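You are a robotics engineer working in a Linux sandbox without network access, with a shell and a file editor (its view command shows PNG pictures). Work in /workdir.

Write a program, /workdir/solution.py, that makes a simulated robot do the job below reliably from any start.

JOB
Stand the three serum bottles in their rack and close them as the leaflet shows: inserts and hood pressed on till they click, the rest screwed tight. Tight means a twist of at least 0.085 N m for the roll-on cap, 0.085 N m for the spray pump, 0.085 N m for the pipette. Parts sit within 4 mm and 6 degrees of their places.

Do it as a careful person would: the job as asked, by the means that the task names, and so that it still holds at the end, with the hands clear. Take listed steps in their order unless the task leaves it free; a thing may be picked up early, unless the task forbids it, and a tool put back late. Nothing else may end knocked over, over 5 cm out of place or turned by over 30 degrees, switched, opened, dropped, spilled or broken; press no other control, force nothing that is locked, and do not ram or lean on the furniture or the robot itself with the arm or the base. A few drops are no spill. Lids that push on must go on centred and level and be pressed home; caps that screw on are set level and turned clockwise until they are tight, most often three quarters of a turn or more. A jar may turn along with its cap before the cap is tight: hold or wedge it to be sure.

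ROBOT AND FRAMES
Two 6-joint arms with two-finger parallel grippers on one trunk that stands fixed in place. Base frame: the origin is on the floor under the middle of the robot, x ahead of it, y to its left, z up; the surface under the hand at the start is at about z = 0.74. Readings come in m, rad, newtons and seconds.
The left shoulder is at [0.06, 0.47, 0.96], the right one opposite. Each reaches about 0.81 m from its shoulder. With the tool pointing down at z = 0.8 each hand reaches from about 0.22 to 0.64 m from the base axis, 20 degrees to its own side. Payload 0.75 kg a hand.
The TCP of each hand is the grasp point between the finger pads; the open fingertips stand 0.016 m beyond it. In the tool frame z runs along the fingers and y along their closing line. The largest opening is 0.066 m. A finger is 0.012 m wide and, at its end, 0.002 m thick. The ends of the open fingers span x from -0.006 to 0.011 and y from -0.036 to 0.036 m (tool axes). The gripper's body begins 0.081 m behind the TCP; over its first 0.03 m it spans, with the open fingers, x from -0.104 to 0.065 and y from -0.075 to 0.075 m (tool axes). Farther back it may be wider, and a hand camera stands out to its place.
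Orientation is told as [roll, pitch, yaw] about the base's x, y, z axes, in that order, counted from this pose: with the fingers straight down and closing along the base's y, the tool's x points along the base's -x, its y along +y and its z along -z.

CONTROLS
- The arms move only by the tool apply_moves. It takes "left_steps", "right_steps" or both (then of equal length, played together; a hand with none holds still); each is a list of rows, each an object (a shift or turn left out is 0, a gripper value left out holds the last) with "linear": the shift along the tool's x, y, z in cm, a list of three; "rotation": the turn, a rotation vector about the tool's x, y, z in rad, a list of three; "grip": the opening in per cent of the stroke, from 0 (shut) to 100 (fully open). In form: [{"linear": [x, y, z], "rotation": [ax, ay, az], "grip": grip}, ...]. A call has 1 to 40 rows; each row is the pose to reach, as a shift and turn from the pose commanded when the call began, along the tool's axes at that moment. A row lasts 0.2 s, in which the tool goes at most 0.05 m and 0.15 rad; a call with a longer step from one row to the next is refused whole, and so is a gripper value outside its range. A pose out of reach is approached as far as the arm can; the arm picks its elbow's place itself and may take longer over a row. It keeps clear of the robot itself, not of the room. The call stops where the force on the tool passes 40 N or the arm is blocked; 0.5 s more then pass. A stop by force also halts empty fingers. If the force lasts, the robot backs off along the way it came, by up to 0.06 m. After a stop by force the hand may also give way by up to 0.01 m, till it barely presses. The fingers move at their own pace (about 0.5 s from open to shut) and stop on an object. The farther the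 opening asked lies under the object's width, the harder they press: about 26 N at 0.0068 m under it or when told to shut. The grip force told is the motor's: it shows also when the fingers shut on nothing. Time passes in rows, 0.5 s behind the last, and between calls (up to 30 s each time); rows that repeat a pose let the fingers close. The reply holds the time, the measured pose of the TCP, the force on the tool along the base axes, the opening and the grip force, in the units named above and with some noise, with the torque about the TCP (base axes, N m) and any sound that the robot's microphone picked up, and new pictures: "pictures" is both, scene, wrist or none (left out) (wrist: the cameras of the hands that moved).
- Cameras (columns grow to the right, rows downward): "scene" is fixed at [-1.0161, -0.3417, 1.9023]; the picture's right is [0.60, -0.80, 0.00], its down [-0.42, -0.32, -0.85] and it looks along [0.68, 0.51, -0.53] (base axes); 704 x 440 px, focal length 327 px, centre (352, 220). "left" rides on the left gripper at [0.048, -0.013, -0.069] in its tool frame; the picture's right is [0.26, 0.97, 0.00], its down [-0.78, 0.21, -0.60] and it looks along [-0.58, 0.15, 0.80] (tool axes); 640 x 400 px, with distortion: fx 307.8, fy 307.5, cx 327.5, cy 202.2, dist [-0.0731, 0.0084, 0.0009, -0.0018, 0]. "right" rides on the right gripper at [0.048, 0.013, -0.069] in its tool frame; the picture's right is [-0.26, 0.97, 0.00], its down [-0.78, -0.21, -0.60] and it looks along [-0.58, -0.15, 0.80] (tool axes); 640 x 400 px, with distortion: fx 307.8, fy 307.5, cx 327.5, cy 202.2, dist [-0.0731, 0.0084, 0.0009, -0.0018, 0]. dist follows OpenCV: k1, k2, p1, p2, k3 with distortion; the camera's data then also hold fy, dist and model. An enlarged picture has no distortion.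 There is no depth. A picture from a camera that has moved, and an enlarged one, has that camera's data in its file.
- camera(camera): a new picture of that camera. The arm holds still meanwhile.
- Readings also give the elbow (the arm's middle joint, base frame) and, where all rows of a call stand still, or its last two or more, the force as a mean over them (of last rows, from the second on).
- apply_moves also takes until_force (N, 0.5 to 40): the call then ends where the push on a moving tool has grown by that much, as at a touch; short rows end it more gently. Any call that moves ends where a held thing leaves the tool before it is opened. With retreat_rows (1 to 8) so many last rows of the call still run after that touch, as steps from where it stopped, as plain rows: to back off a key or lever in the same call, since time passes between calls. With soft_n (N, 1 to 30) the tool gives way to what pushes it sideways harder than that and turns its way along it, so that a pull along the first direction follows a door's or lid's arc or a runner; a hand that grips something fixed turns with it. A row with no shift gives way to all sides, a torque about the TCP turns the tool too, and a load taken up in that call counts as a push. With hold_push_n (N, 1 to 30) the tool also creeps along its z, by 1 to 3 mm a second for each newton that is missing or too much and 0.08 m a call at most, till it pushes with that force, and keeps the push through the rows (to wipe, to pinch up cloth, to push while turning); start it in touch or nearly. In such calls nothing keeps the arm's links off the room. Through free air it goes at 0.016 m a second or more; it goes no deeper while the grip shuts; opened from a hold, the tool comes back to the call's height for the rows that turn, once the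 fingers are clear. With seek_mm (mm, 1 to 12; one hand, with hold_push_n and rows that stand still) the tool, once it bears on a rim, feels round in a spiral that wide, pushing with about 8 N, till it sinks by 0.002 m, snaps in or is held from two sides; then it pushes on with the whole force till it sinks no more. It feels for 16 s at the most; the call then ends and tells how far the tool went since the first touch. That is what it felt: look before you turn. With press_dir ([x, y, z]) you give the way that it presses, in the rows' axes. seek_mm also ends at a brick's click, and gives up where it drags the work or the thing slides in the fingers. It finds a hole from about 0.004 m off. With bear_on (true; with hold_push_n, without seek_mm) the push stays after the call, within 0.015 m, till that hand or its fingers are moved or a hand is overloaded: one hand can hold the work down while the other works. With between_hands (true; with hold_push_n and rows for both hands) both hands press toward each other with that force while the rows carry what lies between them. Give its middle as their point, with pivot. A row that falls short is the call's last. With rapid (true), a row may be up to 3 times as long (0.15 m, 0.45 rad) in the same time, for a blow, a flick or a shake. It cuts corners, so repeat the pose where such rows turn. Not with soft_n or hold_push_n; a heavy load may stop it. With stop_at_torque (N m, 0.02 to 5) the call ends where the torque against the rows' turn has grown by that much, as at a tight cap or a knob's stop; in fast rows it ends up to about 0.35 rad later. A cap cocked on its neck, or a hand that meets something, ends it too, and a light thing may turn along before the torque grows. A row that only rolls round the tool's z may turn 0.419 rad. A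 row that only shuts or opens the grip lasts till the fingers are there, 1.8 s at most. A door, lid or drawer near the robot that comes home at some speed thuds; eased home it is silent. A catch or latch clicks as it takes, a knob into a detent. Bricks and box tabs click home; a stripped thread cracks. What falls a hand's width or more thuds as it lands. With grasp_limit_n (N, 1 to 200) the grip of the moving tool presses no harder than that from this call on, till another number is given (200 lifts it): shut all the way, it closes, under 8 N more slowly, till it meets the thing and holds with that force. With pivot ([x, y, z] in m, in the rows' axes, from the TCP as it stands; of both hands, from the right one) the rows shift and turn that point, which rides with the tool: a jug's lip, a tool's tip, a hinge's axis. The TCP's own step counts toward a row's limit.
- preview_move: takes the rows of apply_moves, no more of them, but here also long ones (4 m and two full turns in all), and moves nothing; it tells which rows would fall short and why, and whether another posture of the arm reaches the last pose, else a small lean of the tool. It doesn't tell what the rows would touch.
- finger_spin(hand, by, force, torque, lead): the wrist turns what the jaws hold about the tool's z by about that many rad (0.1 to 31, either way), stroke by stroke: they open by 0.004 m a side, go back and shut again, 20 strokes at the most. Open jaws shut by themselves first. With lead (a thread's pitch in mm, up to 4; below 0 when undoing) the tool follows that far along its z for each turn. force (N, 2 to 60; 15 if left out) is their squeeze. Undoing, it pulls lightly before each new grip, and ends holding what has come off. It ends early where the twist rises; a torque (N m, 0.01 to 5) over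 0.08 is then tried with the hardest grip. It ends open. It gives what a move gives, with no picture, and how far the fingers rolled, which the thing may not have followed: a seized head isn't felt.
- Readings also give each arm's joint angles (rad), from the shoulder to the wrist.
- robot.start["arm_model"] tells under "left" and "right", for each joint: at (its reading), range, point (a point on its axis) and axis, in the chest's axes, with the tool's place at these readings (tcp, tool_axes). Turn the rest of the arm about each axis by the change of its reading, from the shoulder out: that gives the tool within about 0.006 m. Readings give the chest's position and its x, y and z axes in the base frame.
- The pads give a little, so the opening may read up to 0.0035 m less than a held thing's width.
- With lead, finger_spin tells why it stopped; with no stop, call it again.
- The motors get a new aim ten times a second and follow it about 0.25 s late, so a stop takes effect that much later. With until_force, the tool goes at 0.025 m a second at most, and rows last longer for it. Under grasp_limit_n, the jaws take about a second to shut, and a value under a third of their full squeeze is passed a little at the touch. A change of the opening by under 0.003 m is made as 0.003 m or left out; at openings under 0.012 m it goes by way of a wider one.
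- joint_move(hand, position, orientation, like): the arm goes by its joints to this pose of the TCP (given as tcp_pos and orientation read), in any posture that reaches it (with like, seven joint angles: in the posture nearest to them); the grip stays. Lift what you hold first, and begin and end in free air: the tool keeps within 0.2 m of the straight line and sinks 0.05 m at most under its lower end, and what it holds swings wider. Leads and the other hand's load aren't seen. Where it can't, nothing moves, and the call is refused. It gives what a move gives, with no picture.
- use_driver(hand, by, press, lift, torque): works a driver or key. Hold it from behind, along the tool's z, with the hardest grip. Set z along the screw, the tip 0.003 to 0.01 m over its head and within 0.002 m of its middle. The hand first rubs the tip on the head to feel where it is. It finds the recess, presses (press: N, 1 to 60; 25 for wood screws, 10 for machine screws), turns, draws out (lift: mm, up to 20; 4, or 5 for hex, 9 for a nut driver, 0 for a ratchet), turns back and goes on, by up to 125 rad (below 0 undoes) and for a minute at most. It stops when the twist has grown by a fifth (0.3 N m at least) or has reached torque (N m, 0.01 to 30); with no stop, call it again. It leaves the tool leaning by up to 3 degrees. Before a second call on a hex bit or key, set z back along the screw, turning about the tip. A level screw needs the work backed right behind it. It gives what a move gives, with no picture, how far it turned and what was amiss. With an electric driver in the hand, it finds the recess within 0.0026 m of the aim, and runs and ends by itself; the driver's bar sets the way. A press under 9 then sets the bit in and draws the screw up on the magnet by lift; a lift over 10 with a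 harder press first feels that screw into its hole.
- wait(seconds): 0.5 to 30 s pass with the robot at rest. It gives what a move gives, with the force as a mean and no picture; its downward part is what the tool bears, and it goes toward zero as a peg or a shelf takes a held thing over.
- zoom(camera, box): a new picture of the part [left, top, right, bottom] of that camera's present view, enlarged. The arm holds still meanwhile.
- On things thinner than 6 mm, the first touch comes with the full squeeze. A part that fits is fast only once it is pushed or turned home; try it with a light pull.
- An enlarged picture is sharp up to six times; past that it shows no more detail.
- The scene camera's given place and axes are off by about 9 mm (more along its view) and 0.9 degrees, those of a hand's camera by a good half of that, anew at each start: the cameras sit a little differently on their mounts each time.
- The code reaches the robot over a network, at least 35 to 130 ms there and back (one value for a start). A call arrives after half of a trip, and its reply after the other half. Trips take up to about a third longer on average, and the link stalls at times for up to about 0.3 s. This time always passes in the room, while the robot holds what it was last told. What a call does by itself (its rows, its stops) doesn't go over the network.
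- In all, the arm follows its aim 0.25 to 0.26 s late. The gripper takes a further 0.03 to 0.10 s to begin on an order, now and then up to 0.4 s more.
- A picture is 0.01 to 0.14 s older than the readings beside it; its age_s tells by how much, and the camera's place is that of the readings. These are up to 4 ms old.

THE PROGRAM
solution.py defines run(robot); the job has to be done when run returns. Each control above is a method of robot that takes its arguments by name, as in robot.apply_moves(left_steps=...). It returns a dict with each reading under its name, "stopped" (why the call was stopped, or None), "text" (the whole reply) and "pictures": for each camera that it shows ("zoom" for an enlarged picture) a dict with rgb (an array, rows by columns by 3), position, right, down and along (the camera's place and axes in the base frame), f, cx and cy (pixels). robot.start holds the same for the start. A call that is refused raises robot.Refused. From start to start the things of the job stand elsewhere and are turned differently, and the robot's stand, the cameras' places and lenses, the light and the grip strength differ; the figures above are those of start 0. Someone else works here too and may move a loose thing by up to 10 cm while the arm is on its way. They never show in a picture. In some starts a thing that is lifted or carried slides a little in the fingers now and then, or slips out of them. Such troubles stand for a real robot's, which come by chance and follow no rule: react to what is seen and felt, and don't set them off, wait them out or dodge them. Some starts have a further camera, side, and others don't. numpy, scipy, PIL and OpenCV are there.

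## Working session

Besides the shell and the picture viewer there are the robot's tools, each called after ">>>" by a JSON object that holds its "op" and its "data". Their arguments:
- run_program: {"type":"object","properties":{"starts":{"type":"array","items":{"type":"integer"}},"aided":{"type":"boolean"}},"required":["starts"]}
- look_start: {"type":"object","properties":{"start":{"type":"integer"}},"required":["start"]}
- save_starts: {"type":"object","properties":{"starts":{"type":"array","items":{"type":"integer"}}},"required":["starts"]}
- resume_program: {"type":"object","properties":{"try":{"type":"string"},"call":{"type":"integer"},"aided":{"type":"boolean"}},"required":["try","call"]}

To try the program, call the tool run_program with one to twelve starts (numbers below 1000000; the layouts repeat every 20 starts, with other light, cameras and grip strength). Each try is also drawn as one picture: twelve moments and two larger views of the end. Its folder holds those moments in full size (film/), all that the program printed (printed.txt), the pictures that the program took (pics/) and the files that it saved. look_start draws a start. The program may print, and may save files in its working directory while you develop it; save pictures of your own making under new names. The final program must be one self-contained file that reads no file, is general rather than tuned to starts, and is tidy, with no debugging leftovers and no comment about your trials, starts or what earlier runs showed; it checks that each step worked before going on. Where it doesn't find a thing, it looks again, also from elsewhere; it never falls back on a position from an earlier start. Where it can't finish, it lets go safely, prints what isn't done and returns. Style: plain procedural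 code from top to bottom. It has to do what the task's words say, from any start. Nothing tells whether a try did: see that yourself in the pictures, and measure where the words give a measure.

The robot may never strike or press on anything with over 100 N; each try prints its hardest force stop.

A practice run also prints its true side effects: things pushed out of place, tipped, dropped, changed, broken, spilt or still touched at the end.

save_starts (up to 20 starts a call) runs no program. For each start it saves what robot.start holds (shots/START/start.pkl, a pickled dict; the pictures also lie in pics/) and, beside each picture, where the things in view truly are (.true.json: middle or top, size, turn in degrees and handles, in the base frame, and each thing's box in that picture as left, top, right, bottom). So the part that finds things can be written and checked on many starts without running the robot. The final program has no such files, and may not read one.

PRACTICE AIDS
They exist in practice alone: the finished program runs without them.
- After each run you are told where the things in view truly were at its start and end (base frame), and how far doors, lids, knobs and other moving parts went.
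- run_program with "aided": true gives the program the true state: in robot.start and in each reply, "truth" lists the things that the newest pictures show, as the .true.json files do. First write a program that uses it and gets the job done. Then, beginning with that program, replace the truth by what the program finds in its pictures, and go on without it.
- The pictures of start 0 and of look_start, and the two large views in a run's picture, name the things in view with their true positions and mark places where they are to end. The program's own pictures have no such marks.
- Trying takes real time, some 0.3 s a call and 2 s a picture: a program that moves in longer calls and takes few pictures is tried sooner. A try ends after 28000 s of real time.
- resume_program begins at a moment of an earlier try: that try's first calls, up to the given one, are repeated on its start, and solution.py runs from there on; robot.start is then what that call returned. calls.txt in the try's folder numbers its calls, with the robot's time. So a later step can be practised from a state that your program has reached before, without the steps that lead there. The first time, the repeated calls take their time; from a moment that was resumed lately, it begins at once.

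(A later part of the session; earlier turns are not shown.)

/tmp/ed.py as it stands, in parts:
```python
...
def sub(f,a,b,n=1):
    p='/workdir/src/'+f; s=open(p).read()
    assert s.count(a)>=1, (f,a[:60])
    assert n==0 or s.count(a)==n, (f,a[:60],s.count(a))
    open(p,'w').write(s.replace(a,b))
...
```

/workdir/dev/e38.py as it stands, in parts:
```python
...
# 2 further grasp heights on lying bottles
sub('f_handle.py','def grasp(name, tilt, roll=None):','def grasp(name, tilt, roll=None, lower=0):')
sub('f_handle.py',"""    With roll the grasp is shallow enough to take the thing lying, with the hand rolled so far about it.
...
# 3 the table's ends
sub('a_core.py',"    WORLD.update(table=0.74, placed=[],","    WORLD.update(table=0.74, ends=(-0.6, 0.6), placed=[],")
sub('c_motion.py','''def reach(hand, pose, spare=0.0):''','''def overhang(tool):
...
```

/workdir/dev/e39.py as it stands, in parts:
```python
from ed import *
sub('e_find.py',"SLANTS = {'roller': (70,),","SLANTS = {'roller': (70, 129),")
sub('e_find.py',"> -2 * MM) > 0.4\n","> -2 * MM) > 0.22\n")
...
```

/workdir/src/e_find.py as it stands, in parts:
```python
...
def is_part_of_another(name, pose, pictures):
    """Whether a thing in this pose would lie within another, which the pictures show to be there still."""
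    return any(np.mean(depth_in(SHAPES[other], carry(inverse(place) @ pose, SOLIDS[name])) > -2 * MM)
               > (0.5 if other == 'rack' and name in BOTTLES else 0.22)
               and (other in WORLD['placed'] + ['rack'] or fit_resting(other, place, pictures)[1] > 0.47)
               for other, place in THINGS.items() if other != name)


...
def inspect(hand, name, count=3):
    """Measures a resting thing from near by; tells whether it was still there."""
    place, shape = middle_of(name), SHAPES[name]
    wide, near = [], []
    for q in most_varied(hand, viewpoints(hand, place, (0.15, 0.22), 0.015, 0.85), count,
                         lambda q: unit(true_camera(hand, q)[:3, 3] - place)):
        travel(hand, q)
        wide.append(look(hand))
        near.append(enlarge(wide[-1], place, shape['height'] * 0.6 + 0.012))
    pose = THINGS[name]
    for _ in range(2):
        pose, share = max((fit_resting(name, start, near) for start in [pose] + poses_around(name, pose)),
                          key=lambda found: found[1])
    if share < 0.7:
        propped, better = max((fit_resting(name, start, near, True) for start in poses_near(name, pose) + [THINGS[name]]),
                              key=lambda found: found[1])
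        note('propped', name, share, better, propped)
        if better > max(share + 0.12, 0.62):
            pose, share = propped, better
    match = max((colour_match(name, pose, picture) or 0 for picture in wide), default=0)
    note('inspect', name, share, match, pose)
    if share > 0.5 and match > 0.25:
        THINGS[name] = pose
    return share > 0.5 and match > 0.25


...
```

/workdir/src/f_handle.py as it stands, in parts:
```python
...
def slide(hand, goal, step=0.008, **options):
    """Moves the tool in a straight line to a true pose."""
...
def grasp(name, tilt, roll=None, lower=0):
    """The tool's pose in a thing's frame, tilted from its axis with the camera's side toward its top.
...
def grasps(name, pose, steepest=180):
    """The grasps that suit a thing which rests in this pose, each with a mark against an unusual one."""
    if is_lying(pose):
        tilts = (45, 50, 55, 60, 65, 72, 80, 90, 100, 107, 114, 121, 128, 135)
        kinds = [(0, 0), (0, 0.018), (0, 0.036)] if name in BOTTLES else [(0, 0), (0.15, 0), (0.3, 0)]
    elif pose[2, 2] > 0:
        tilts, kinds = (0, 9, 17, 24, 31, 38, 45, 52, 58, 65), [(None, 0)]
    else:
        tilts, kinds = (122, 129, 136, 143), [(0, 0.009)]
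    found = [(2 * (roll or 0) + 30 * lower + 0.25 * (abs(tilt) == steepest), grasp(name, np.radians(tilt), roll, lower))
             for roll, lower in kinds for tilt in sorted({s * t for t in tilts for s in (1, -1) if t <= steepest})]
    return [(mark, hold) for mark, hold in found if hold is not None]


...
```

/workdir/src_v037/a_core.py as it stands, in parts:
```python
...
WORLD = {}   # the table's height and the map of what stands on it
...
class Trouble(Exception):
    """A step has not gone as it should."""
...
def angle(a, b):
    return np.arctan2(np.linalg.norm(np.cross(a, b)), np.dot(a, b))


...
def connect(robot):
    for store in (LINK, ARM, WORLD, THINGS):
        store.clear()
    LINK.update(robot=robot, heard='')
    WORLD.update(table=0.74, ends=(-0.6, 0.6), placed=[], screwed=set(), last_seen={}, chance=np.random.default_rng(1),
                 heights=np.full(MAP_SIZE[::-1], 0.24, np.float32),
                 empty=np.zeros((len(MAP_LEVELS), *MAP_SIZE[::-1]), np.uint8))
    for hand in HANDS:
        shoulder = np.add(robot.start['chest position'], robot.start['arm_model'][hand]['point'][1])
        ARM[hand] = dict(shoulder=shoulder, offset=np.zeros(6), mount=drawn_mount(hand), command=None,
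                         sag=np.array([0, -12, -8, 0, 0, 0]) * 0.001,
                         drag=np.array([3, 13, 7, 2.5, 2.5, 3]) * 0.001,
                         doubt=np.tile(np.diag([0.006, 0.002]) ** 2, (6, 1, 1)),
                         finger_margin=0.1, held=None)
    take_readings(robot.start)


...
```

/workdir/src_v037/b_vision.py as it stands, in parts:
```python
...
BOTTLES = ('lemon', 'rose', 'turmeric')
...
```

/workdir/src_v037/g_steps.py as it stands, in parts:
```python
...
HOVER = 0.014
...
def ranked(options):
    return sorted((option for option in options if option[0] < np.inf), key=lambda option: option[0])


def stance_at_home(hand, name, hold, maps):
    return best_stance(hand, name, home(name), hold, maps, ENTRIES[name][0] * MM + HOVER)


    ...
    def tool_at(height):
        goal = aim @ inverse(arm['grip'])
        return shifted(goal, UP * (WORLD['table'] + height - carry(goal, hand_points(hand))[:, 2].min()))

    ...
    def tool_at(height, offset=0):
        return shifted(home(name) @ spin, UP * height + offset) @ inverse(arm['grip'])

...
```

```bash
cd /workdir; cat src/g_steps.py
```

```text
# ------------------------------------------------------- where things belong

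ORDER = ('rose', 'lemon', 'turmeric', 'roller', 'wiper', 'cap', 'pump', 'hood', 'pipette')
BOTTLE_OF = {'roller': 'lemon', 'cap': 'lemon', 'pump': 'rose', 'hood': 'rose', 'wiper': 'turmeric',
             'pipette': 'turmeric', **{name: name for name in BOTTLES}}
# Each part's height on its bottle when it is home, and how much higher it lies while it is loose (mm).
HOMES = {'roller': (64, 1.5), 'wiper': (63, 1.5), 'cap': (58, 6), 'pump': (12, 6), 'hood': (75.9, 1.5),
         'pipette': (12, 6), **{name: (0, 0) for name in BOTTLES}}
# How far above its home each thing is where it may catch on a rim, and last where it is safely in (mm).
ENTRIES = {'roller': (8, 5.5), 'wiper': (9, 6.5), 'cap': (29, 22, 9.5), 'pump': (60, 14.5, 9.5),
           'hood': (21.6, 6.8, 4.3), 'pipette': (64, 17.3, 9.5), **{name: (19, 14) for name in BOTTLES}}
HOVER = 0.014
SEARCH = [rot_z(a) @ [-r * MM, 0, 0] for r, count in ((0.3, 2), (1.1, 6), (0.3, 2), (2.1, 6))
          for a in np.radians([0, 60, -60, 180, 120, -120][:count])]


def home(name):
    """The pose in which a thing is to end."""
    if name in BOTTLES:
        return THINGS['rack'] @ frame(place=(POCKET_X[name], 0, POCKET_FLOOR))
    return frame(THINGS['rack'][:3, :3], carry(THINGS[BOTTLE_OF[name]], UP * HOMES[name][0] * MM))


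def stack(name):
    """The things that stand in the same pocket as this one is to, from the bottle up."""
    return [other for other in WORLD['placed'] if BOTTLE_OF[other] == BOTTLE_OF[name]]


def is_due(name):
    """Whether the pocket or the bottle is there that is to take a thing."""
    return BOTTLE_OF.get(name) in WORLD['placed'] + [name]


def over_home(name, place):
    """Whether this place lies over the pocket or the bottle that is ready to take a thing."""
    return is_due(name) and np.linalg.norm(place[:2] - home(name)[:2, 3]) < 0.02


def move_things(names, pose):
    """Gives the first of these things a new pose, and lets the others go along."""
    change = pose @ np.linalg.inv(THINGS[names[0]])
    for name in names:
        THINGS[name] = change @ THINGS[name]


def move_rack(pose):
    """Gives the rack a new pose, with each bottle in the middle of its pocket."""
    THINGS['rack'] = pose
    for name in BOTTLES:
        if name in WORLD['placed']:
            move_things(stack(name), home(name))


def stack_edges(names, eye):
    """The edges of things that sit on one another, in the frame of the first."""
    shapes = [(SHAPES[name], inverse(THINGS[name]) @ THINGS[names[0]]) for name in names]
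    edges = []
    for shape, back in shapes:
        points, runs = shape_edges(shape, carry(back, eye))
        points, runs = carry(inverse(back), points), runs @ back[:3, :3]
        for other, into in shapes:
            if into is not back:
                shows = ~hidden_by(other, carry(into, eye), carry(into, points))
                points, runs = points[shows], runs[shows]
        edges.append((points, runs))
    return np.vstack([points for points, _ in edges]), np.vstack([runs for _, runs in edges])


def levelled(pose):
    return frame(rot_z(heading(pose[:3, 0])), np.r_[pose[:2, 3], WORLD['table']])


def rack_shift(pose):
    """How far this pose puts the pockets from where they are known to be."""
    pockets = np.outer(list(POCKET_X.values()), [1, 0, 0])
    return np.linalg.norm((carry(pose, pockets) - carry(WORLD['rack'], pockets))[:, :2], axis=1).max()


def fit_rack(pictures, pose, spread, bold=()):
    """Refines a pose of the rack, with all that stands in it; gives it and the share of edges met."""
    move_rack(pose)
    return fit_pose([(picture, camera_of(picture)) for picture in pictures], rack_edges, pose,
                    [spread, spread, 0.0008, 0, 0, 5 * spread], UP * RACK_HEIGHT, bold=bold,
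                    screens=others('rack') + held_in(pictures))


def refit_rack(picture):
    """Measures the rack as this picture shows it; tells whether it did show, and near its known place."""
    pose, share = fit_rack([picture], WORLD['rack'], 0.0015)
    pushed, better = fit_rack([picture], WORLD['rack'], 0.01, (14, 7, 3))
    note('rack', share, gap(pose, WORLD['rack'])[[0, 1, 2, 5]] * 1000, better, rack_shift(pushed) * 1000)
    if better > max(share + 0.08, 0.55) and rack_shift(pushed) < 3 * MM:
        pose, share = pushed, better
    if share > 0.5:
        move_rack(pose)
    return share > max(0.5, better - 0.2)


def refit_stack(picture, names):
    """Measures the rack, and then a bottle in it with these parts; tells whether either showed."""
    seen = refit_rack(picture)
    if names:
        top = max(carry(THINGS[name], UP * SHAPES[name]['height'])[2] for name in names) - THINGS[names[0]][2, 3]
        centre = UP * (top - 0.012)
        near = enlarge(picture, carry(THINGS[names[0]], centre), 0.028)
        pose, share = fit_pose([(near, camera_of(near))], lambda eye: stack_edges(names, eye), THINGS[names[0]],
                               [0.0015, 0.0015, 0.0007, 0, 0, 0.02], centre, bold=(3,), close=(1.4, 1, 0.7, 0.5),
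                               slack=0, screens=others(*names) + held_in([near]))
        note('stack', share, (pose[:3, 3] - home(names[0])[:3, 3]) * 1000)
        if share > 0.55 and np.linalg.norm(pose[:3, 3] - home(names[0])[:3, 3]) < 0.004:
            move_things(stack(names[0]), pose)
            seen = True
    return seen


def locate_rack(hand):
    """Measures the rack anew from several sides, wherever it may have been pushed; tells whether it had been."""
    take_turn(hand)
    for distances in ((0.22, 0.3), (0.33, 0.45)):
        pictures = pictures_of(hand, WORLD['rack'][:3, 3], distances, 4)
        spotted = [levelled(pose) for pose, share in map(spot_rack, pictures) if share > 0.4]
        pose, share = max((fit_rack(pictures, start, 0.005, bold) for start in [WORLD['rack']] + spotted
                           for bold in ((), (6, 3))), key=lambda found: found[1])
        note('anchor', hand, share, gap(pose, WORLD['rack'])[[0, 1, 2, 5]] * 1000, len(spotted), truth('rack'))
        moved = rack_shift(pose) > 1.5 * MM
        if share > 0.5:
            WORLD['rack'] = levelled(pose)
        move_rack(WORLD['rack'])
        if share > 0.5:
            return moved
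    raise Trouble('the rack was not found')


# ----------------------------------------------------------------- planning

def ranked(options):
    return sorted((option for option in options if option[0] < np.inf), key=lambda option: option[0])


def stance_at_home(hand, name, hold, maps):
    return best_stance(hand, name, home(name), hold, maps, ENTRIES[name][0] * MM + HOVER)


def finishes_for(name, pose):
    """The hands and grasps that suit a thing resting like this and can put it home, with their strain."""
    maps = maps_without(name, *stack(name))
    return ranked((mark + stance_at_home(hand, name, hold, maps)[0], hand, hold)
                  for hand in HANDS for mark, hold in grasps(name, pose, 65 if is_lying(pose) else 45))


def carriers_for(name, steepest=180):
    """The hands and grasps that can lift a thing where it is, with their strain."""
    maps = maps_without(name)
    return ranked((mark + best_stance(hand, name, THINGS[name], hold, maps, 0.03)[0], hand, hold)
                  for hand in HANDS for mark, hold in grasps(name, THINGS[name], steepest))


def best_plan(name, pose, finishes, maps):
    """The least strain with which a thing can go from this pose to its home, the hand and the grasp."""
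    best = (np.inf, None, None)
    for cost, hand, hold in finishes:
        if cost < best[0]:
            cost += best_stance(hand, name, pose, hold, maps, 0.03)[0]
            best = min(best, (cost, hand, hold), key=lambda plan: plan[0])
    return best


def room_on_table(heights):
    """How far each cell of a height map lies from the nearest thing, or from the table's edge."""
    return cv2.distanceTransform(((heights == 0) & (WORLD['top'] > 0)).astype(np.uint8), cv2.DIST_L2, 3) * MAP_STEP


def best_relay(name, carriers, upright):
    """The best free place and turn in which to put a thing down, so that it can be taken anew from there.

    carriers lists the (strain, hand, grasp) with which it can be brought. Gives the whole strain, the
    hand, the grasp and the pose.
    """
    chance, maps = WORLD['chance'], maps_without(name)
    room = room_on_table(maps[0][0])
    places = MAP_CELLS[(room > 0.025) & (np.abs(MAP_CELLS[..., 1] + 0.1) < 0.45)]
    turn = np.eye(3) if upright else LYING
    finishes = finishes_for(name, frame(turn))[:6] if is_due(name) else []
    best = (np.inf, None, None, None)
    for place in chance.permutation(places)[:400]:
        pose = resting(name, rot_z(chance.uniform(0, 2 * np.pi)) @ turn, *place)
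        spare = room[cells_of(carry(pose, SOLIDS[name][::7]))].min()
        if spare < 0.015:
            continue
        from_rack = -depth_in(SHAPES['rack'], carry(inverse(THINGS['rack']), np.r_[place, WORLD['table'] + 0.01]))
        cost = min(best_plan(name, pose, finishes, maps)[0], 8) + 20 * max(0.045 - spare, 0) + 20 * max(0.07 - from_rack, 0)
        for effort, hand, hold in carriers:
            if cost + effort / 2 < best[0]:
                whole = cost + (effort + best_stance(hand, name, pose, hold, maps, 0.03)[0]) / 2
                best = min(best, (whole, hand, hold, pose), key=lambda option: option[0])
    return best


def shove_costs(name, shifts):
    """How badly a thing would lie after each of these growing shifts: in a tight spot, or far from the arms."""
    heights, points = obstacles((name,), 0)[0], carry(THINGS[name], SOLIDS[name][::5])
    cells = cells_of(points + shifts[..., None, :])
    rubs = np.mean(room_on_table(cv2.erode(heights, disc(0.003)))[cells] == 0, axis=-1)
    far = np.min([np.linalg.norm((middle_of(name) + shifts - arm['shoulder'])[..., :2], axis=-1) for arm in ARM.values()], axis=0)
    costs = 20 * np.maximum(0.035 - room_on_table(heights)[cells].min(axis=-1), 0) + 8 * np.maximum(far - 0.52, 0)
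    return np.where(np.maximum.accumulate(rubs, axis=-1) > rubs[..., :1] + 0.01, np.inf, costs)


def plan_shove(name):
    """A hand, the pose in which its shut fingers stand just behind a thing, and the shift that gets the thing clear."""
    fingers, around, with_it = finger_points(0), obstacles((name,)), obstacles()
    ways = np.array([rot_z(a)[:, 0] for a in np.radians(np.arange(0, 360, 10))])
    lengths, options = np.arange(0, 0.15, 0.01), []
    for way, costs in zip(ways, shove_costs(name, ways[:, None] * lengths[:, None])):
        costs = np.where(lengths > 0.025, costs + 2 * lengths + WORLD['chance'].uniform(0, 0.15), np.inf)
        for hand, lean, spin in product(HANDS, (0, 0.3, 0.55, 0.75, 0.9), np.radians([0, 45, -45, 90, -90])):
            turn = rot_z(heading(middle_of(name) - ARM[hand]['shoulder'])) @ rot_y(-lean) @ rot_z(spin) @ TOOL_DOWN
            tool = frame(turn, np.r_[middle_of(name)[:2], WORLD['table'] + 0.007] - turn @ FINGERTIP)
            starts = [shifted(tool, -way * back) for back in np.arange(0.012, 0.085, 0.004)]
            start = starts[np.argmax(headroom(starts, with_it, fingers) > 0)]
            down = [shifted(start, UP * height) for height in (0, 0.02, 0.04)]
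            if all(reach(hand, pose, 0.03) is not None for pose in down) and headroom(down, with_it, fingers).min() > 0:
                along = [shifted(start, way * (length + 0.006)) for length in lengths]
                free = (headroom(along, around, fingers) > 0) & [reach(hand, pose, 0.03) is not None for pose in along]
                whole = np.where(np.minimum.accumulate(free), costs, np.inf) + 0.15 * strain(hand, reach(hand, start))
                options.append((whole.min(), hand, start, way * lengths[whole.argmin()]))
    if not ranked(options):
        raise Trouble('the %s can neither be taken nor pushed clear' % name)
    return ranked(options)[0][1:]


# ------------------------------------------------------- fetching and placing

def way_down(hand, wish):
    """A resting pose for the held thing and the tool's pose there: as wished if the grip allows it, else at a free place.

    Where the thing has slid in the fingers, the nearest of the usual grasps stands in for the true one.
    """
    arm = ARM[hand]
    name, held, maps = arm['held'], inverse(arm['grip']), maps_without()
    choices = [(wish, wish[:3, :3], 0.3)] if wish is not None else []
    for place, turn, slack in choices + [(None, np.eye(3), 0.15)] * bool(arm['upright']) + [(None, LYING, np.pi)]:
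        usual = sorted((hold for _, hold in grasps(name, frame(turn))), key=lambda hold: angle(hold[:3, 2], held[:3, 2]))
        for hold in [held, backed_off(held, 0.005)] + usual[:4]:
            if angle(hold[:3, 2], held[:3, 2]) < slack:
                free = best_relay(name, [(0, hand, hold)], turn[2, 2] > 0.7)[3] if place is None else place
                pose = None if free is None else best_stance(hand, name, free, hold, maps, 0.03)[1]
                if pose is not None:
                    return pose, pose @ hold
    raise Trouble('the %s cannot be put down as it is held' % name)


def lay_down(hand, wish=None):
    """Lowers the held thing till it or the fingers touch the table, and lets go of it."""
    arm = ARM[hand]
    name, (pose, tool) = arm['held'], way_down(hand, wish)
    aim = tool @ arm['grip']

    def tool_at(height):
        goal = aim @ inverse(arm['grip'])
        return shifted(goal, UP * (WORLD['table'] + height - carry(goal, hand_points(hand))[:, 2].min()))

    travel(hand, reach(hand, tool_at(0.03)))
    try:
        measure_held(hand, look(hand))
    except Trouble:
        if not arm['held']:
            raise
    slide(hand, tool_at(0.008))
    lower(hand, tool_at(-0.003), 1)
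    THINGS[name] = resting(name, pose[:3, :3], *middle_of(name, true_tool(hand) @ arm['grip'])[:2])
    let_go(hand)


def relay(name, upright, limit=np.inf):
    """Puts a thing down where it is easier to take, if the strain stays under the limit; tells whether it did."""
    whole, hand, hold, place = best_relay(name, carriers_for(name, 65 if upright else 180)[:8], upright)
    note('relay', name, whole, hand, place)
    if whole < limit:
        pick(hand, name, hold)
        lay_down(hand, place)
    return whole < limit


def clear_beside(name):
    """Takes away a loose thing that keeps the fingers from this one; tells whether it did."""
    for other in neighbours(name):
        pose = THINGS.pop(other)
        helps = carriers_for(name)
        THINGS[other] = pose
        if helps and relay(other, pose[2, 2] > 0.7):
            return True
    return False


def shove(name):
    """Slides a thing with the shut fingers to where it is easier to take."""
    hand, start, shift = plan_shove(name)
    note('shove', name, hand, start, shift * 1000, np.degrees(angle(start[:3, 2], -UP)), truth(name))
    take_turn(hand)
    set_fingers(hand, 0)
    travel(hand, reach(hand, shifted(start, UP * 0.04)))
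    slide(hand, start)
    THINGS[name] = shifted(THINGS[name], shift)
    slide(hand, shifted(start, shift + unit(shift) * 0.006), step=0.004)
    slide(hand, shifted(start, shift))
    slide(hand, shifted(start, shift + UP * 0.04))
    set_fingers(hand, STROKE)


def fetch(name):
    """Takes a thing so that it can go to its home, putting it down on the way if need be; gives the hand.

    A fallen bottle is first stood up. One whose sides no hand can face is moved by its round neck.
    What cannot be taken at all is freed of its neighbours or pushed into the open.
    """
    for relays in range(6):
        if 'neck' in THINGS:
            forget('neck')
        if 'neck' in WORLD['last_seen']:
            WORLD['last_seen'][name] = WORLD['last_seen'].pop('neck')
        if locate(name):
            for other in neighbours(name):   # it may have knocked against them
                locate(other)
        pose = THINGS[name]
        if name in BOTTLES and is_lying(pose) and relay(name, True):
            continue
        cost, hand, hold = best_plan(name, pose, finishes_for(name, pose), maps_without(name))
        note('direct', name, cost, hand, hold is not None and np.degrees(np.arctan2(-hold[0, 2], -hold[2, 2])))
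        awkward = cost > (2.6 if is_lying(pose) else 1.7) + 1.3 * relays
        if awkward and relay(name, pose[2, 2] > 0.7, cost - 0.4):
            continue
        if hand is not None:
            pick(hand, name, hold)
            return hand
        if name in BOTTLES and not is_lying(pose):
            THINGS['neck'] = THINGS.pop(name)
            if relay('neck', True):
                continue
            THINGS[name] = THINGS.pop('neck')
        if not clear_beside(name):
            shove(name)
    raise Trouble('the %s cannot be taken in a way that suits' % name)


def make_way():
    """Moves aside the parts that could no longer be taken once the bottles stand in the rack."""
    for count, name in enumerate(ORDER):
        if name in THINGS and count:
            now = dict(THINGS)
            for earlier in ORDER[:count]:
                THINGS[earlier] = home(earlier)
            later = carriers_for(name)
            THINGS.clear()
            THINGS.update(now)
            if not later and carriers_for(name):
                locate(name)
                relay(name, THINGS[name][2, 2] > 0.7)


def set_on(hand):
    """Lets the held thing into its place, feeling about where it catches on a rim, and lets go of it."""
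    arm = ARM[hand]
    name = arm['held']
    *entries, inside = np.array(ENTRIES[name]) * MM

    def tool_at(height, offset=0):
        return shifted(home(name) @ spin, UP * height + offset) @ inverse(arm['grip'])

    def measure():
        picture = look(hand)
        measure_held(hand, picture)
        change = arm['hold'] @ arm['grip']
        centre = UP * HOLDS[name][0] * MM
        if np.linalg.norm(carry(change, centre) - centre) > 8 * MM or angle(change[:3, 2], UP) > 0.33:
            raise Trouble('the %s has slid too far in the fingers' % name)
        return refit_stack(picture, stack(name))

    for confirmed in (False, True):
        _, pose = stance_at_home(hand, name, inverse(arm['grip']), maps_without(*stack(name)))
        if pose is None:
            raise Trouble('the %s cannot be put in its place as it is held' % name)
        spin = inverse(home(name)) @ pose
        travel(hand, reach(hand, tool_at(entries[0] + HOVER)))
        if measure() or confirmed:
            break
        locate_rack(hand)
    LINK['heard'] = ''
    for entry, end in zip(entries, [height + 0.005 for height in entries[1:]] + [0]):
        for offset in SEARCH:
            slide(hand, tool_at(entry + 0.005, offset))
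            measure()
            settle(hand, tool_at(entry + 0.002, offset), carry(arm['grip'], UP * (entries[0] - entry)))
            left = end + lower(hand, tool_at(end, offset), 2)
            note('left', name, entry * 1000, offset[:2] * 1000, left * 1000, truth(name), truth(BOTTLE_OF[name]))
            if inside / 2 < left < inside and not end and name in BOTTLES:
                measure_held(hand, look(hand))
                left = (true_tool(hand) @ arm['grip'])[2, 3] - home(name)[2, 3]
            if left < max(end + 0.002, inside):
                break
        else:
            slide(hand, tool_at(entries[0] + HOVER))
            raise Trouble('the %s does not go into its place' % name)
    THINGS[name] = shifted(home(name), UP * left)
    WORLD['placed'].append(name)
    let_go(hand)


def check_seat(hand, name):
    """Measures from two sides how a thing sits in its place, and gives its height above its home.

    One that is not in, and has not been made fast, counts as loose again.
    """
    shape, loose = SHAPES[name], HOMES[name][1] * MM
    sunk = 0.03 if name in BOTTLES else BOTTLE['height'] - HOMES[name][0] * MM
    target = carry(THINGS[name], UP * (shape['height'] - 0.012))
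    heights, best = [], (THINGS[name], 0)
    for q in [None] + most_varied(hand, viewpoints(hand, target, (0.13, 0.2), 0.015, 0.9), 4,
                                  lambda q: unit(true_camera(hand, q)[:3, 3] - target)):
        if q is not None:
            travel(hand, q)
        picture = look(hand)
        refit_rack(picture)
        near = enlarge(picture, target, 0.034)
        starts = [shifted(home(name), UP * height) for height in {0, loose, ENTRIES[name][-2] * MM, ENTRIES[name][-1] * MM}]
        pose, share = max((fit_pose([(near, camera_of(near))], lambda eye: shape_edges(shape, eye), start,
                                    [0.0015, 0.0015, 0.003, 0.03, 0.03, 0.03 * (name in BOTTLES)], shape['middle'],
                                    bold=(3,), close=(1.8, 1.2, 0.8, 0.5), screens=others(name)) for start in starts),
                          key=lambda found: found[1])
        miss, tilt = middle_of(name, pose) - middle_of(name, home(name)), angle(pose[:3, 2], UP)
        match = colour_match(name, pose, picture, sunk) or 0
        note('seat', name, share, match, miss * 1000, np.degrees(tilt), truth(name))
        if share > 0.65 and match > 0.6:
            best = max(best, (pose, share), key=lambda found: found[1])
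            if np.hypot(*miss[:2]) < 3.3 * MM and -3.5 * MM < miss[2] < loose + 3 * MM and tilt < 0.09:
                heights.append(miss[2])
        if len(heights) == 2:
            THINGS[name] = shifted(home(name), UP * np.clip(np.mean(heights), 0, loose))
            return np.mean(heights)
    if not locate_rack(hand) and name not in WORLD['screwed'] and 'snap' not in LINK['heard']:
        WORLD['placed'].remove(name)
        THINGS[name] = best[0]
    raise Trouble('the %s does not sit in its place' % name)
```

```bash
cd /workdir; cat src/h_close.py; cat dev/full.py dev/logger.py dev/xp.py
```

```text
# ------------------------------------------------------ pressing and screwing

LEANS = np.radians([0, -10, 10, -16, 16, -22, 22, -28, 28, -34, 34, -40, 40, -46, 46, -52, 52])
PRESS_OPENING = {'roller': 0.0, 'wiper': 0.012, 'hood': 0.006}
BALL_RADIUS = 0.005
PITCH = 0.003
TIGHT = 0.2   # N m; the 0.085 asked for, with room for the friction in the wrist


def come_to(hand, name, hold, clear):
    """Brings the empty hand down to just above this pose in the frame of a part on its bottle."""
    travel(hand, reach(hand, shifted(THINGS[name] @ hold, UP * (clear + 0.02))))
    for height in (clear + 0.008, 0.004):
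        if not refit_stack(look(hand), stack(name)):
            locate_rack(hand)
            raise Trouble('the %s was not where it had been' % name)
        slide(hand, shifted(THINGS[name] @ hold, UP * height))


def press(name):
    """Presses a part home with the fingertips, harder and harder until it clicks; gives the hand."""
    maps, top, options = maps_without(*stack(name)), UP * SHAPES[name]['height'], []
    for lean in LEANS:
        turn = rot_y(lean) @ TOOL_DOWN
        if name == 'roller':
            hold = frame(turn, top - UP * BALL_RADIUS - turn @ [3.2 * MM, 0, 0.016 + BALL_RADIUS])
        else:
            hold = frame(turn, top - turn @ [(3.2 - 5.4 * np.sign(lean)) * MM, 0, 0.016])
        options += [(*best_stance(hand, name, THINGS[name], hold, maps, 0.025), hand, hold) for hand in HANDS]
    if not ranked(options):
        raise Trouble('the %s cannot be reached to press it' % name)
    _, pose, hand, hold = ranked(options)[0]
    hold = inverse(THINGS[name]) @ pose @ hold
    take_turn(hand)
    set_fingers(hand, PRESS_OPENING[name])
    come_to(hand, name, hold, 0.005)
    settle(hand, shifted(THINGS[name] @ hold, UP * 0.004), FINGERTIP)
    lower(hand, shifted(THINGS[name] @ hold, -UP * 0.005), 1)
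    touch, correction = true_tool(hand), np.zeros(3)
    outward = unit((touch[:3, 3] - ARM[hand]['shoulder']) * [1, 1, 0])
    for push in range(8, 39, 3):
        drift = carry(true_tool(hand), FINGERTIP) - carry(touch, FINGERTIP)
        correction = np.clip(correction - 0.5 * drift * [1, 1, 0], -0.005, 0.005)
        aim = reach(hand, shifted(touch, correction))
        if 'snap' in LINK['heard'] or aim is None or np.linalg.norm(drift) > 0.007:
            break
        if follow(hand, [aim], push=push, aside=0.4 * push * (touch[:3, 2] @ outward) * outward)['stopped']:
            break
    note('pressed', name, hand, np.degrees(angle(hold[:3, 2], -UP)), push, LINK['heard'].strip(), truth(name))
    relax(hand)
    slide(hand, shifted(THINGS[name] @ hold, UP * 0.025))
    return hand


def plan_strokes(name):
    """The hand that is to screw a part on, its grasp, and the spins at which a stroke begins and ends."""
    heights, fingers = obstacles(stack(name)), finger_points(opening_for(name))
    spins = -np.arange(0, 3 * np.pi, 0.1)
    for shortest, lean in sorted(product((11, 8, 6), LEANS), key=lambda kind: abs(kind[1]) - 0.1 * kind[0]):
        turn = rot_y(lean) @ TOOL_DOWN
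        hold = frame(turn, UP * (HOLDS[name][0] + 1) * MM - turn @ [3 * MM * (lean != 0), 0, 0.016 - PAD_DEPTH])
        tools = [home(name) @ frame(rot_z(spin)) @ hold for spin in spins]
        clear = headroom(tools, heights, fingers) > 0
        options = []
        for hand in HANDS:
            costs = np.full(len(spins), np.inf)
            for k in np.flatnonzero(clear):
                q = reach(hand, tools[k], 0.08)
                if q is not None and reach(hand, shifted(tools[k], UP * 0.06), 0.03) is not None:
                    costs[k] = strain(hand, q)
            options += [(costs[k:k + count].max() - 0.1 * count, hand, hold, spins[k], spins[k + count - 1])
                        for count in ((shortest, 16) if lean else (shortest, 16, 22, 34)) for k in range(len(spins) - count)]
        if ranked(options):
            return ranked(options)[0][1:]
    raise Trouble('the %s cannot be reached to screw it on' % name)


def screw(name):
    """Turns a part clockwise about its own axis, stroke by stroke, until it is tight; gives the hand.

    A light grip slips before the twist can do harm. Where the part resists, and once it is nearly down,
    a firm one goes on in small steps and tries how tight it is.
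    """
    hand, hold, first, last = plan_strokes(name)
    arm, lean = ARM[hand], angle(hold[:3, 2], -UP)
    note('strokes', name, hand, np.degrees(lean), first - last)
    take_turn(hand)
    set_fingers(hand, opening_for(name))
    come_to(hand, name, frame(rot_z(first)) @ hold, SHAPES[name]['height'] - HOLDS[name][0] * MM - 0.006)
    loose, turned = THINGS[name][2, 3] - home(name)[2, 3], 0.0
    WORLD['screwed'].add(name)

    def tool_at(spin):
        return shifted(home(name), UP * max(loose - PITCH * turned / (2 * np.pi), 0)) @ frame(rot_z(spin)) @ hold

    def swing(begin, end, **options):
        path = [reach(hand, tool_at(spin)) for spin in np.linspace(begin, end, 2 + int(abs(end - begin) / 0.12))[1:]]
        if any(q is None for q in path) or follow(hand, path, **options)['stopped']:
            raise Trouble('the hand could not turn about the %s' % name)
        return STIFFNESS[5] * (arm['command'][5] - arm['q'][5] - arm['sag'][5]) / np.cos(lean)

    def stroke(squeeze, end, step, enough, readings):
        nonlocal turned
        settle(hand, tool_at(first), carry(inverse(hold), UP * HOLDS[name][0] * MM), 0.9 * MM, 5)
        set_fingers(hand, 0, grasp_limit_n=squeeze)
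        if abs(arm['width'] - HOLDS[name][2] * MM) > 3 * MM:
            raise Trouble('the fingers missed the %s' % name)
        spins, twists = np.linspace(first, end, 2 + int((first - end) / step - 0.5)), [0] * readings
        width = arm['width']
        for before, spin in zip(spins, spins[1:]):
            turned += before - spin
            twists.append(swing(before, spin, push=3))
            if np.mean(twists[-readings:]) > enough or arm['width'] < width - 1.5 * MM:
                break
        note('stroke', turned, ' '.join('%.0f' % (t * 100) for t in twists[readings:]), truth(name, hand), truth(BOTTLE_OF[name])[-9:])
        relax(hand)
        set_fingers(hand, opening_for(name))
        swing(spin, first)
        return np.mean(twists[-readings:]) > enough

    while turned < 8 * np.pi:
        free = 2 * np.pi * loose / PITCH - 0.3 - turned
        due = free < 0.2 or stroke(12, max(last, first - free), 0.4, 0.11 + 0.15 * np.tan(lean), 1)
        if due and stroke(26, max(last, first - 0.8), 0.025, TIGHT + 0.1 * np.tan(lean), 3):
            slide(hand, shifted(tool_at(first), UP * 0.045))
            return hand
    raise Trouble('the %s does not get tight' % name)


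# ------------------------------------------------------------------ the job

def do_step(name):
    """Puts one thing in its place, makes it fast, and checks that it is."""
    if rack_shift(THINGS['rack']) > 1.3 * MM:
        locate_rack(nearer_hand(middle_of('rack')))
    if name not in THINGS and name in WORLD['last_seen'] and over_home(name, WORLD['last_seen'][name]):
        THINGS[name] = home(name)   # it may have dropped into its place
        WORLD['placed'].append(name)
    if name in WORLD['placed']:
        hand = nearer_hand(middle_of(name))
        take_turn(hand)
    else:
        hand = fetch(name)
        set_on(hand)
    check_seat(hand, name)
    if name in PRESS_OPENING:
        if 'snap' not in LINK['heard']:
            press(name)
        if 'snap' not in LINK['heard']:
            raise Trouble('the %s has not clicked' % name)
    elif name not in BOTTLES and check_seat(screw(name), name) > 3 * MM:
        raise Trouble('the %s is tight but not down' % name)
    THINGS[name] = home(name)
    LINK['heard'] = ''


def free_hands():
    """Puts down what is held, and draws the hands back from whatever they were doing."""
    for hand, arm in ARM.items():
        if arm['command'] is None:
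            anchor(hand)
        if np.abs(arm['q'] - parked(hand)).max() > 0.1:
            relax(hand)
            tool = true_tool(hand)
            if arm['held']:
                way_out = shifted(tool, UP * lift_for(arm['held'], tool @ arm['grip']))
            else:
                set_fingers(hand, min(arm['width'] + 0.012, STROKE))
                way_out = backed_off(tool, APPROACH)
            if tool[2, 3] < WORLD['table'] + 0.2 and reach(hand, way_out) is not None:
                slide(hand, way_out)
            if arm['held']:
                lay_down(hand)


def persist(tries, action, *arguments):
    """Tries an action until it works, freeing the hands after each mishap; tells whether it did."""
    for attempt in range(tries):
        try:
            if attempt:
                free_hands()
            action(*arguments)
            return True
        except Exception as trouble:
            print('%s.' % str(trouble).capitalize())
            note('TROUBLE', trouble, '' if isinstance(trouble, Trouble) else 'BUG ' + traceback.format_exc()[-1200:])
    return False


def withdraw():
    free_hands()
    for hand in HANDS:
        take_turn(hand)


def run(robot):
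    connect(robot)
    to_do = list(ORDER)
    if persist(3, take_stock):
        persist(3, make_way)
        while to_do and persist(8, do_step, to_do[0]):
            to_do.pop(0)
    persist(3, withdraw)
    print('Not done: ' + ', '.join(to_do) if to_do else 'All three bottles stand closed in the rack.')
_do_step = do_step
def do_step(name):
    note('STEP', name); save_state('st_' + name + '_%d' % (len(LOG) - 1)); _do_step(name)
run = logged(run)
import pickle, traceback
LOG = []
def _slim(r):
    rr = {k: v for k, v in r.items() if k != 'pictures'}
    rr['pictures'] = {c: {k: (v if k != 'rgb' else cv2.imencode('.jpg', v[:, :, ::-1], [1, 93, cv2.IMWRITE_JPEG_SAMPLING_FACTOR, cv2.IMWRITE_JPEG_SAMPLING_FACTOR_444])[1]) for k, v in p.items()} for c, p in (r.get('pictures') or {}).items()}
    return rr
def _stack():
    import sys
    f = sys._getframe(2); out = []
    while f and f.f_code.co_name not in ('run', 'persist'): out.append(f.f_code.co_name); f = f.f_back
    return '/'.join(n for n in out[::-1] if n not in ('call', 'play', 'wrapped'))
def _state():
    return dict(things={k: v.copy() for k, v in THINGS.items()}, table=WORLD.get('table'), small={k: __import__('copy').deepcopy(v) for k, v in WORLD.items() if k not in ('heights', 'empty', 'top', 'chance')},
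                arm={h: {k: (v.copy() if hasattr(v, 'copy') else v) for k, v in a.items()} for h, a in ARM.items()})
class Logged:
    def __init__(s, robot):
        s.robot, s.start, s.Refused = robot, robot.start, robot.Refused
        LOG.append(('start', None, {}, _slim(robot.start), None))
    def __getattr__(s, name):
        def wrapped(**kw):
            st = _state(); r = getattr(s.robot, name)(**kw)
            LOG.append((name, _stack(), kw, _slim(r), st)); return r
        return wrapped
def save_state(name):
    w = {k: v for k, v in WORLD.items() if k not in ('sights', 'pictures')}
    w['empty'] = np.packbits(w['empty'])
    pickle.dump(dict(ARM=ARM, WORLD=w, THINGS=THINGS, calls=len(LOG) - 1), open(name + '.pkl', 'wb'))
def load_state(path):
    d = pickle.load(open(path, 'rb'))
    d['WORLD']['empty'] = np.unpackbits(d['WORLD']['empty']).reshape(WORLD['empty'].shape)
    ARM.update(d['ARM']); WORLD.update(d['WORLD']); THINGS.update(d['THINGS'])
def logged(main):
    def run(robot):
        np.set_printoptions(precision=2, suppress=True, linewidth=200)
        try: main(Logged(robot))
        except Exception: print(traceback.format_exc()[-1500:])
        finally: pickle.dump(LOG, open('log.pkl', 'wb')); open('notes.txt', 'w').write('\n'.join(NOTES) + '\n')
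    return run
TN={'rack':'bottle rack','lemon':'lemon serum','rose':'rose serum','turmeric':'turmeric serum','roller':'roller ball','cap':'roll-on cap','pump':'spray pump','hood':'pump hood','wiper':'neck wiper','pipette':'pipette'}
NOTES=[]
def truth(name,fresh=None):
    if fresh and 'truth' in LINK['reply']: call('camera',camera=fresh)
    for t in LINK['reply'].get('truth') or []:
        if t['name'].startswith(TN[name]) and 'block' not in t['name']: return '%s@%s y%d t%d'%(name[:3],str((np.array(t['centre'])*1000).round().astype(int).tolist()).replace(' ',''),t['yaw'],t['tilt'])
    return ''
def _f(a):
    if isinstance(a,float): return '%.1f'%a if abs(a)>=3 else '%.2f'%a
    if isinstance(a,np.ndarray): return str((a[:3,3]*1000 if a.shape==(4,4) else a).round(1).tolist()).replace(' ','')
    return str(a)
def note(*a):
    NOTES.append(' '.join(['#%d'%(len(LOG)-1)]+[_f(x) for x in a]))
    if LINK.get('loud'): print(NOTES[-1])
def resume(robot,path):
    robot.start.setdefault('arm_model',pickle.load(open('/workdir/shots/3/start.pkl','rb'))['arm_model'])
    connect(robot); load_state(path); take_readings(robot.start)
def extra(r): return ' '.join(l[:400] for l in r['text'].splitlines() if not l.startswith(('left_','right_','chest','t:','left joints','right joints')))
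def say(tag,h='right',*names):
    r=LINK['reply']; note(tag,'z',true_tool(h)[2,3]*1000,'F',ARM[h]['force'],'T',np.array(r[h+'_torque'])*100,'w',ARM[h]['width']*1000,'lag',((ARM[h]['command']-ARM[h]['q']-ARM[h]['sag'])*1000).round(),*[truth(n) for n in names],extra(r))
def resume_at(robot,path,log,i):
    resume(robot,path); st=pickle.load(open(log,'rb'))[i+1][4]
    ARM.update({h:dict(a) for h,a in st['arm'].items()}); THINGS.clear(); THINGS.update(st['things']); WORLD.update(st.get('small',{})); take_readings(robot.start)
```

```bash
cd /workdir; sed -n 100,150p src/b_vision.py; cat dev/q2.py; cat dev/ed.py; cat dev/n.sh; cat dev/sum.py; cat dev/drop.py dev/dropcfg.py
```

```text
}
BOTTLES = ('lemon', 'rose', 'turmeric')


# ---------------------------------------------------------------- pictures

def develop(hand, raw):
    """A smoothed picture without distortion, with what is needed to measure in it."""
    lens = np.array([[raw['f'], 0, raw['cx']], [0, raw.get('fy', raw['f']), raw['cy']], [0, 0, 1.0]])
    image = np.ascontiguousarray(raw['rgb']).astype(np.uint16) * 16
    if raw.get('dist') is not None:
        image = cv2.undistort(image, lens, np.array(raw['dist'], float))
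    return dict(hand=hand, image=cv2.GaussianBlur(image, (0, 0), 0.8), lens=lens, q=ARM[hand]['q'].copy(),
                width=ARM[hand]['width'])


def project(picture, points):
    """Pixels of points that are given in the camera's frame."""
    lens = picture['lens']
    return points[..., :2] / np.maximum(points[..., 2:], 1e-3) * lens[[0, 1], [0, 1]] + lens[:2, 2]


def sample(image, pixels, outside=0):
    """The image's values at an array (a, b, 2) of pixels."""
    pixels = pixels.astype(np.float32)
    return cv2.remap(image, pixels[..., 0], pixels[..., 1], cv2.INTER_LINEAR,
                     borderMode=cv2.BORDER_CONSTANT, borderValue=(outside,) * 4)


def edge_normals(picture, points, runs):
    pixels = project(picture, points)
    along = unit(project(picture, points + runs * 1e-4) - pixels)
    return pixels, np.c_[-along[:, 1], along[:, 0]]


def edges_along(picture, pixels, normals, reach):
    """Steps along the normals, and at each the strength of an edge there and its exact place."""
    steps = np.arange(-np.ceil(reach) - 1.5, np.ceil(reach) + 1.6, 0.5)
    along = np.c_[-normals[:, 1], normals[:, 0]]
    profiles = sum(sample(picture['image'], (pixels + k * along)[:, None] + steps[:, None] * normals[:, None])
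                   for k in (-1.5, 0, 1.5)) / 48
    slope = np.linalg.norm(profiles[:, 4:] - profiles[:, :-4], axis=2)
    change = np.log(profiles[:, 4:] + 12) - np.log(profiles[:, :-4] + 12)
    light = change.mean(axis=2)
    strengths = np.hypot(light, 2 * np.linalg.norm(change - light[..., None], axis=2))[:, 1:-1] / 2
    a, b, c = slope[:, :-2], slope[:, 1:-1], slope[:, 2:]
    places = steps[3:-3] + np.clip(0.25 * (a - c) / np.minimum(a - 2 * b + c, -1e-6), -0.5, 0.5)
    return steps[3:-3], strengths * (b >= a) * (b >= c), places


def nearest_edges(steps, strengths, places):
from S import *
L=load(38,106); offline(L); load_state(glob.glob(rundir(38,106)+'/st_turmeric_59*')[0])
out=[]
for i in (700,703,706,713):
    j=i
    while not (L[j][0]=='zoom'): j-=1
    k=j+1
    state_at(L,k); P=pic_of(L,j); a=ARM[P['hand']]; o=bgr(P)
    C=inverse(a['mount'])@a['grip']; dots(o,project(P,carry(C,shape_edges(SHAPES['turmeric'],inverse(C)[:3,3])[0])),r=9)
    out.append(o); print(j,L[j][1][-30:],a['grip'][:3,2],a['grip'][:3,3]*1000)
cv2.imwrite('/tmp/a.png',np.vstack([np.hstack(out[:2]),np.hstack(out[2:])]))
import sys
def sub(f,a,b,n=1):
    p='/workdir/src/'+f; s=open(p).read()
    assert s.count(a)>=1, (f,a[:60])
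    assert n==0 or s.count(a)==n, (f,a[:60],s.count(a))
    open(p,'w').write(s.replace(a,b))
def func(f,name,new):
    import re
    p='/workdir/src/'+f; s=open(p).read()
    m=re.search(r'^def %s\(.*?(?=^\S|\Z)'%name, s, re.S|re.M) if False else None
    i=s.index('\ndef %s('%name)+1; rest=s[i:]; m=re.search(r'\n\n\n(?=\S)',rest); j=i+(m.start()+1 if m else len(rest))
    open(p,'w').write(s[:i]+new.strip('\n')+'\n'+s[j:])
#!/bin/bash
# n.sh RUN START [from] [to]  -> notes without rack/stack lines
f=$(printf '/workdir/runs/%03d_start%s/notes.txt' $1 $2)
awk -v a=${3:-0} -v b=${4:-99999} '{n=substr($1,2)+0; if(n>=a&&n<=b) print}' $f | grep -Ev "${SKIP:- (rack|stack|approach) }" | cut -c1-170
import sys,glob,re
for d in sorted(glob.glob('/workdir/runs/%03d_start*'%int(sys.argv[1]))):
    if len(sys.argv)>2 and d.split('start')[1] not in sys.argv[2:]: continue
    N=[l.split() for l in open(d+'/notes.txt') if l.startswith('#')]
    out=[];cur=None
    for w in N:
        k=w[1]
        if k=='STEP': cur=dict(n=w[2],left=0,seat=0,x=[],held=[]); out.append(cur)
        elif cur is None: continue
        elif k=='left': cur['left']+=1
        elif k=='seat': cur['seat']+=1
        elif k=='held': cur['held'].append(float(w[4]))
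        elif k=='relay' and w[3]!='inf': cur['x'].append('r')
        elif k=='pressed': cur['x'].append('P%s/%s'%(w[5],w[4].split('.')[0]))
        elif k=='strokes': cur['x'].append('S%s'%w[4].split('.')[0])
        elif k=='stroke': cur['turned']=w[2]; cur['ns']=cur.get('ns',0)+1
        elif k=='stopped': cur['x'].append('STOP')
        elif k=='TROUBLE': cur['x'].append('!'+w[0]+' '+' '.join(w[3:9]))
    print(d.split('start')[1],' | '.join('%s L%d s%d h%.0f%s%s'%(c['n'][:3],c['left'],c['seat'],100*min(c['held'],default=0),''.join(' '+x for x in c['x']),' %s/%d'%(c['turned'],c['ns']) if 'ns' in c else '') for c in out[:16]))
_do_step = do_step
DONE = set()
def do_step(name):
    note('STEP', name); save_state('st_' + name + '_%d' % (len(LOG) - 1))
    rng = np.random.default_rng(int(abs(WORLD['rack'][0, 3]) * 1e6) + len(DONE))
    if name not in DONE and name in DROPS:
        hand = fetch(name); DONE.add(name); arm = ARM[hand]
        now = true_tool(hand) @ arm['grip']
        for _ in range(300):
            if rng.uniform() < OVER: place = carry(WORLD['rack'], [rng.uniform(-0.1, 0.1), rng.uniform(-0.055, 0.055), 0])
            else: place = middle_of(name, now) + rng.normal(size=3) * 0.05
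            pose = frame(rot(rng.normal(size=3) * [0.25, 0.25, 0.5]) @ now[:3, :3], np.r_[place[:2], WORLD['table'] + rng.uniform(0.07, 0.11)])
            tool = pose @ inverse(arm['grip']); q = reach(hand, tool, 0.05)
            if q is not None and place[0] > 0.33 and place[1] < 0.05 and headroom([tool], obstacles(margin=0.004), hand_points(hand))[0] > 0.004: break
        travel(hand, q); arm['held'] = None; WORLD['last_seen'][name] = true_tool(hand)[:2, 3]
        set_fingers(hand, STROKE); set_fingers(hand, STROKE); note('DROPPED', name, truth(name, hand))
        raise Trouble('the %s has slipped (test)' % name)
    _do_step(name)
def run(robot):
    connect(robot); persist(3, take_stock); persist(3, make_way)
    for name in ORDER[:LAST]:
        if is_due(name) and not persist(4, do_step, name): print('FAILED', name); persist(2, free_hands)
    persist(3, withdraw)
run = logged(run)
DROPS, OVER, LAST = BOTTLES, 0.75, 3
```

```bash
cd /workdir/dev; cat > m11.py <<'E'
import glob,re,collections,numpy as np
S=collections.defaultdict(list)
for d in sorted(glob.glob('/workdir/runs/03[3-8]_start*')):
    try: N=[l.split() for l in open(d+'/notes.txt') if l.startswith('#')]
    except: continue
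    cur=None
    for w in N:
        if w[1]=='direct' and w[4]!='None': cur=[w[2],round(float(w[5])),0,d[-11:]]; S[('bottle' if w[2] in('rose','lemon','turmeric') else w[2],cur[1])].append(cur)
        elif w[1]=='left' and cur and cur[0]==w[2]: cur[2]+=1
for k in sorted(S):
    v=[c[2] for c in S[k] if c[2]]
    if v: print(k,len(v),'mean %.1f'%np.mean(v),sorted(v)[-4:])
E
python3 m11.py
```

```text
('bottle', -31) 4 mean 1.0 [1, 1, 1, 1]
('bottle', -24) 17 mean 2.6 [3, 4, 10, 12]
('bottle', -17) 15 mean 2.5 [4, 5, 6, 7]
('bottle', -9) 37 mean 1.7 [4, 4, 5, 5]
('bottle', 0) 96 mean 1.9 [5, 5, 11, 16]
('bottle', 17) 5 mean 7.2 [1, 2, 16, 16]
('bottle', 24) 8 mean 2.9 [3, 4, 5, 6]
('cap', -60) 2 mean 2.0 [2, 2]
('cap', -55) 3 mean 2.0 [2, 2, 2]
('cap', -50) 7 mean 2.0 [2, 2, 2, 2]
('cap', -45) 20 mean 2.0 [2, 2, 2, 2]
('cap', 50) 2 mean 2.0 [2, 2]
('cap', 55) 1 mean 2.0 [2]
('cap', 60) 9 mean 2.0 [2, 2, 2, 2]
('hood', -31) 6 mean 2.0 [2, 2, 2, 2]
('hood', -24) 5 mean 2.2 [2, 2, 2, 3]
('hood', -17) 3 mean 2.0 [2, 2, 2]
('hood', -9) 10 mean 2.0 [2, 2, 2, 2]
('hood', 0) 18 mean 2.1 [2, 2, 2, 3]
('pipette', -60) 1 mean 2.0 [2]
('pipette', -55) 1 mean 2.0 [2]
('pipette', -50) 3 mean 2.0 [2, 2, 2]
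('pipette', -45) 20 mean 2.0 [2, 2, 2, 2]
('pipette', 50) 4 mean 2.0 [2, 2, 2, 2]
('pipette', 55) 2 mean 2.0 [2, 2]
('pipette', 60) 8 mean 2.0 [2, 2, 2, 2]
('pipette', 65) 3 mean 2.0 [2, 2, 2]
('pump', -60) 1 mean 2.0 [2]
('pump', -55) 4 mean 3.2 [2, 2, 2, 7]
('pump', -50) 4 mean 2.0 [2, 2, 2, 2]
('pump', -45) 28 mean 2.0 [2, 2, 2, 2]
('pump', 50) 1 mean 14.0 [14]
('pump', 60) 5 mean 2.0 [2, 2, 2, 2]
('roller', -60) 1 mean 1.0 [1]
('roller', -55) 3 mean 1.0 [1, 1, 1]
('roller', -50) 2 mean 1.0 [1, 1]
('roller', -45) 26 mean 1.5 [1, 2, 3, 10]
('roller', 0) 1 mean 1.0 [1]
('roller', 55) 3 mean 8.0 [1, 7, 16]
('roller', 60) 11 mean 1.0 [1, 1, 1, 1]
('wiper', -31) 3 mean 1.0 [1, 1, 1]
('wiper', -24) 4 mean 1.0 [1, 1, 1, 1]
('wiper', -9) 7 mean 1.0 [1, 1, 1, 1]
('wiper', 0) 27 mean 1.0 [1, 1, 1, 1]
('wiper', 17) 4 mean 1.0 [1, 1, 1, 1]
```

```bash
cd /workdir/dev; cat > e40.py <<'E'
from ed import *
sub('a_core.py',"placed=[], screwed=set(), last_seen={}, chance=np.random.default_rng(1),\n                 heights=","placed=[], screwed=set(), last_seen={}, failed=[],\n                 chance=np.random.default_rng(1), heights=")
sub('f_handle.py','''    found = [(2 * (roll or 0) + 30 * lower + 0.25 * (abs(tilt) == steepest), grasp(name, np.radians(tilt), roll, lower))
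             for roll, lower in kinds for tilt in sorted({s * t for t in tilts for s in (1, -1) if t <= steepest})]
''','''    end_on = range(9, 39) if name in BOTTLES else ()   # at these tilts the shoulder hides the foot from the camera
    found = [(2 * (roll or 0) + 30 * lower + 0.25 * (abs(tilt) == steepest) + 0.3 * (tilt in end_on),
              grasp(name, np.radians(tilt), roll, lower))
             for roll, lower in kinds for tilt in sorted({s * t for t in tilts for s in (1, -1) if t <= steepest})]
''')
sub('g_steps.py','''def finishes_for(name, pose):''','''def failures(name, hand, hold):
    """How often a thing would not go into its place when it was held like this."""
    return sum(tried[:2] == (name, hand) and angle(tried[2][:3, 2], hold[:3, 2]) < 0.2 for tried in WORLD['failed'])


def finishes_for(name, pose):''')
sub('g_steps.py','''    return ranked((mark + stance_at_home(hand, name, hold, maps)[0], hand, hold)
''','''    return ranked((mark + 0.5 * failures(name, hand, hold) + stance_at_home(hand, name, hold, maps)[0], hand, hold)
''')
sub('g_steps.py','''            slide(hand, tool_at(entries[0] + HOVER))
            raise Trouble('the %s does not go''','''            WORLD['failed'].append((name, hand, arm['hold']))
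            slide(hand, tool_at(entries[0] + HOVER))
            raise Trouble('the %s does not go''')
sub('e_find.py','''        if better > max(share + 0.12, 0.62):''','''        if better > max(share + 0.12, 0.62) and not is_part_of_another(name, propped, near):''')
E
python3 e40.py; cd ..; python3 build.py logger.py xp.py full.py; python3 -c "import solution"; cp -r src src_v039
```

```text
(no output)
```

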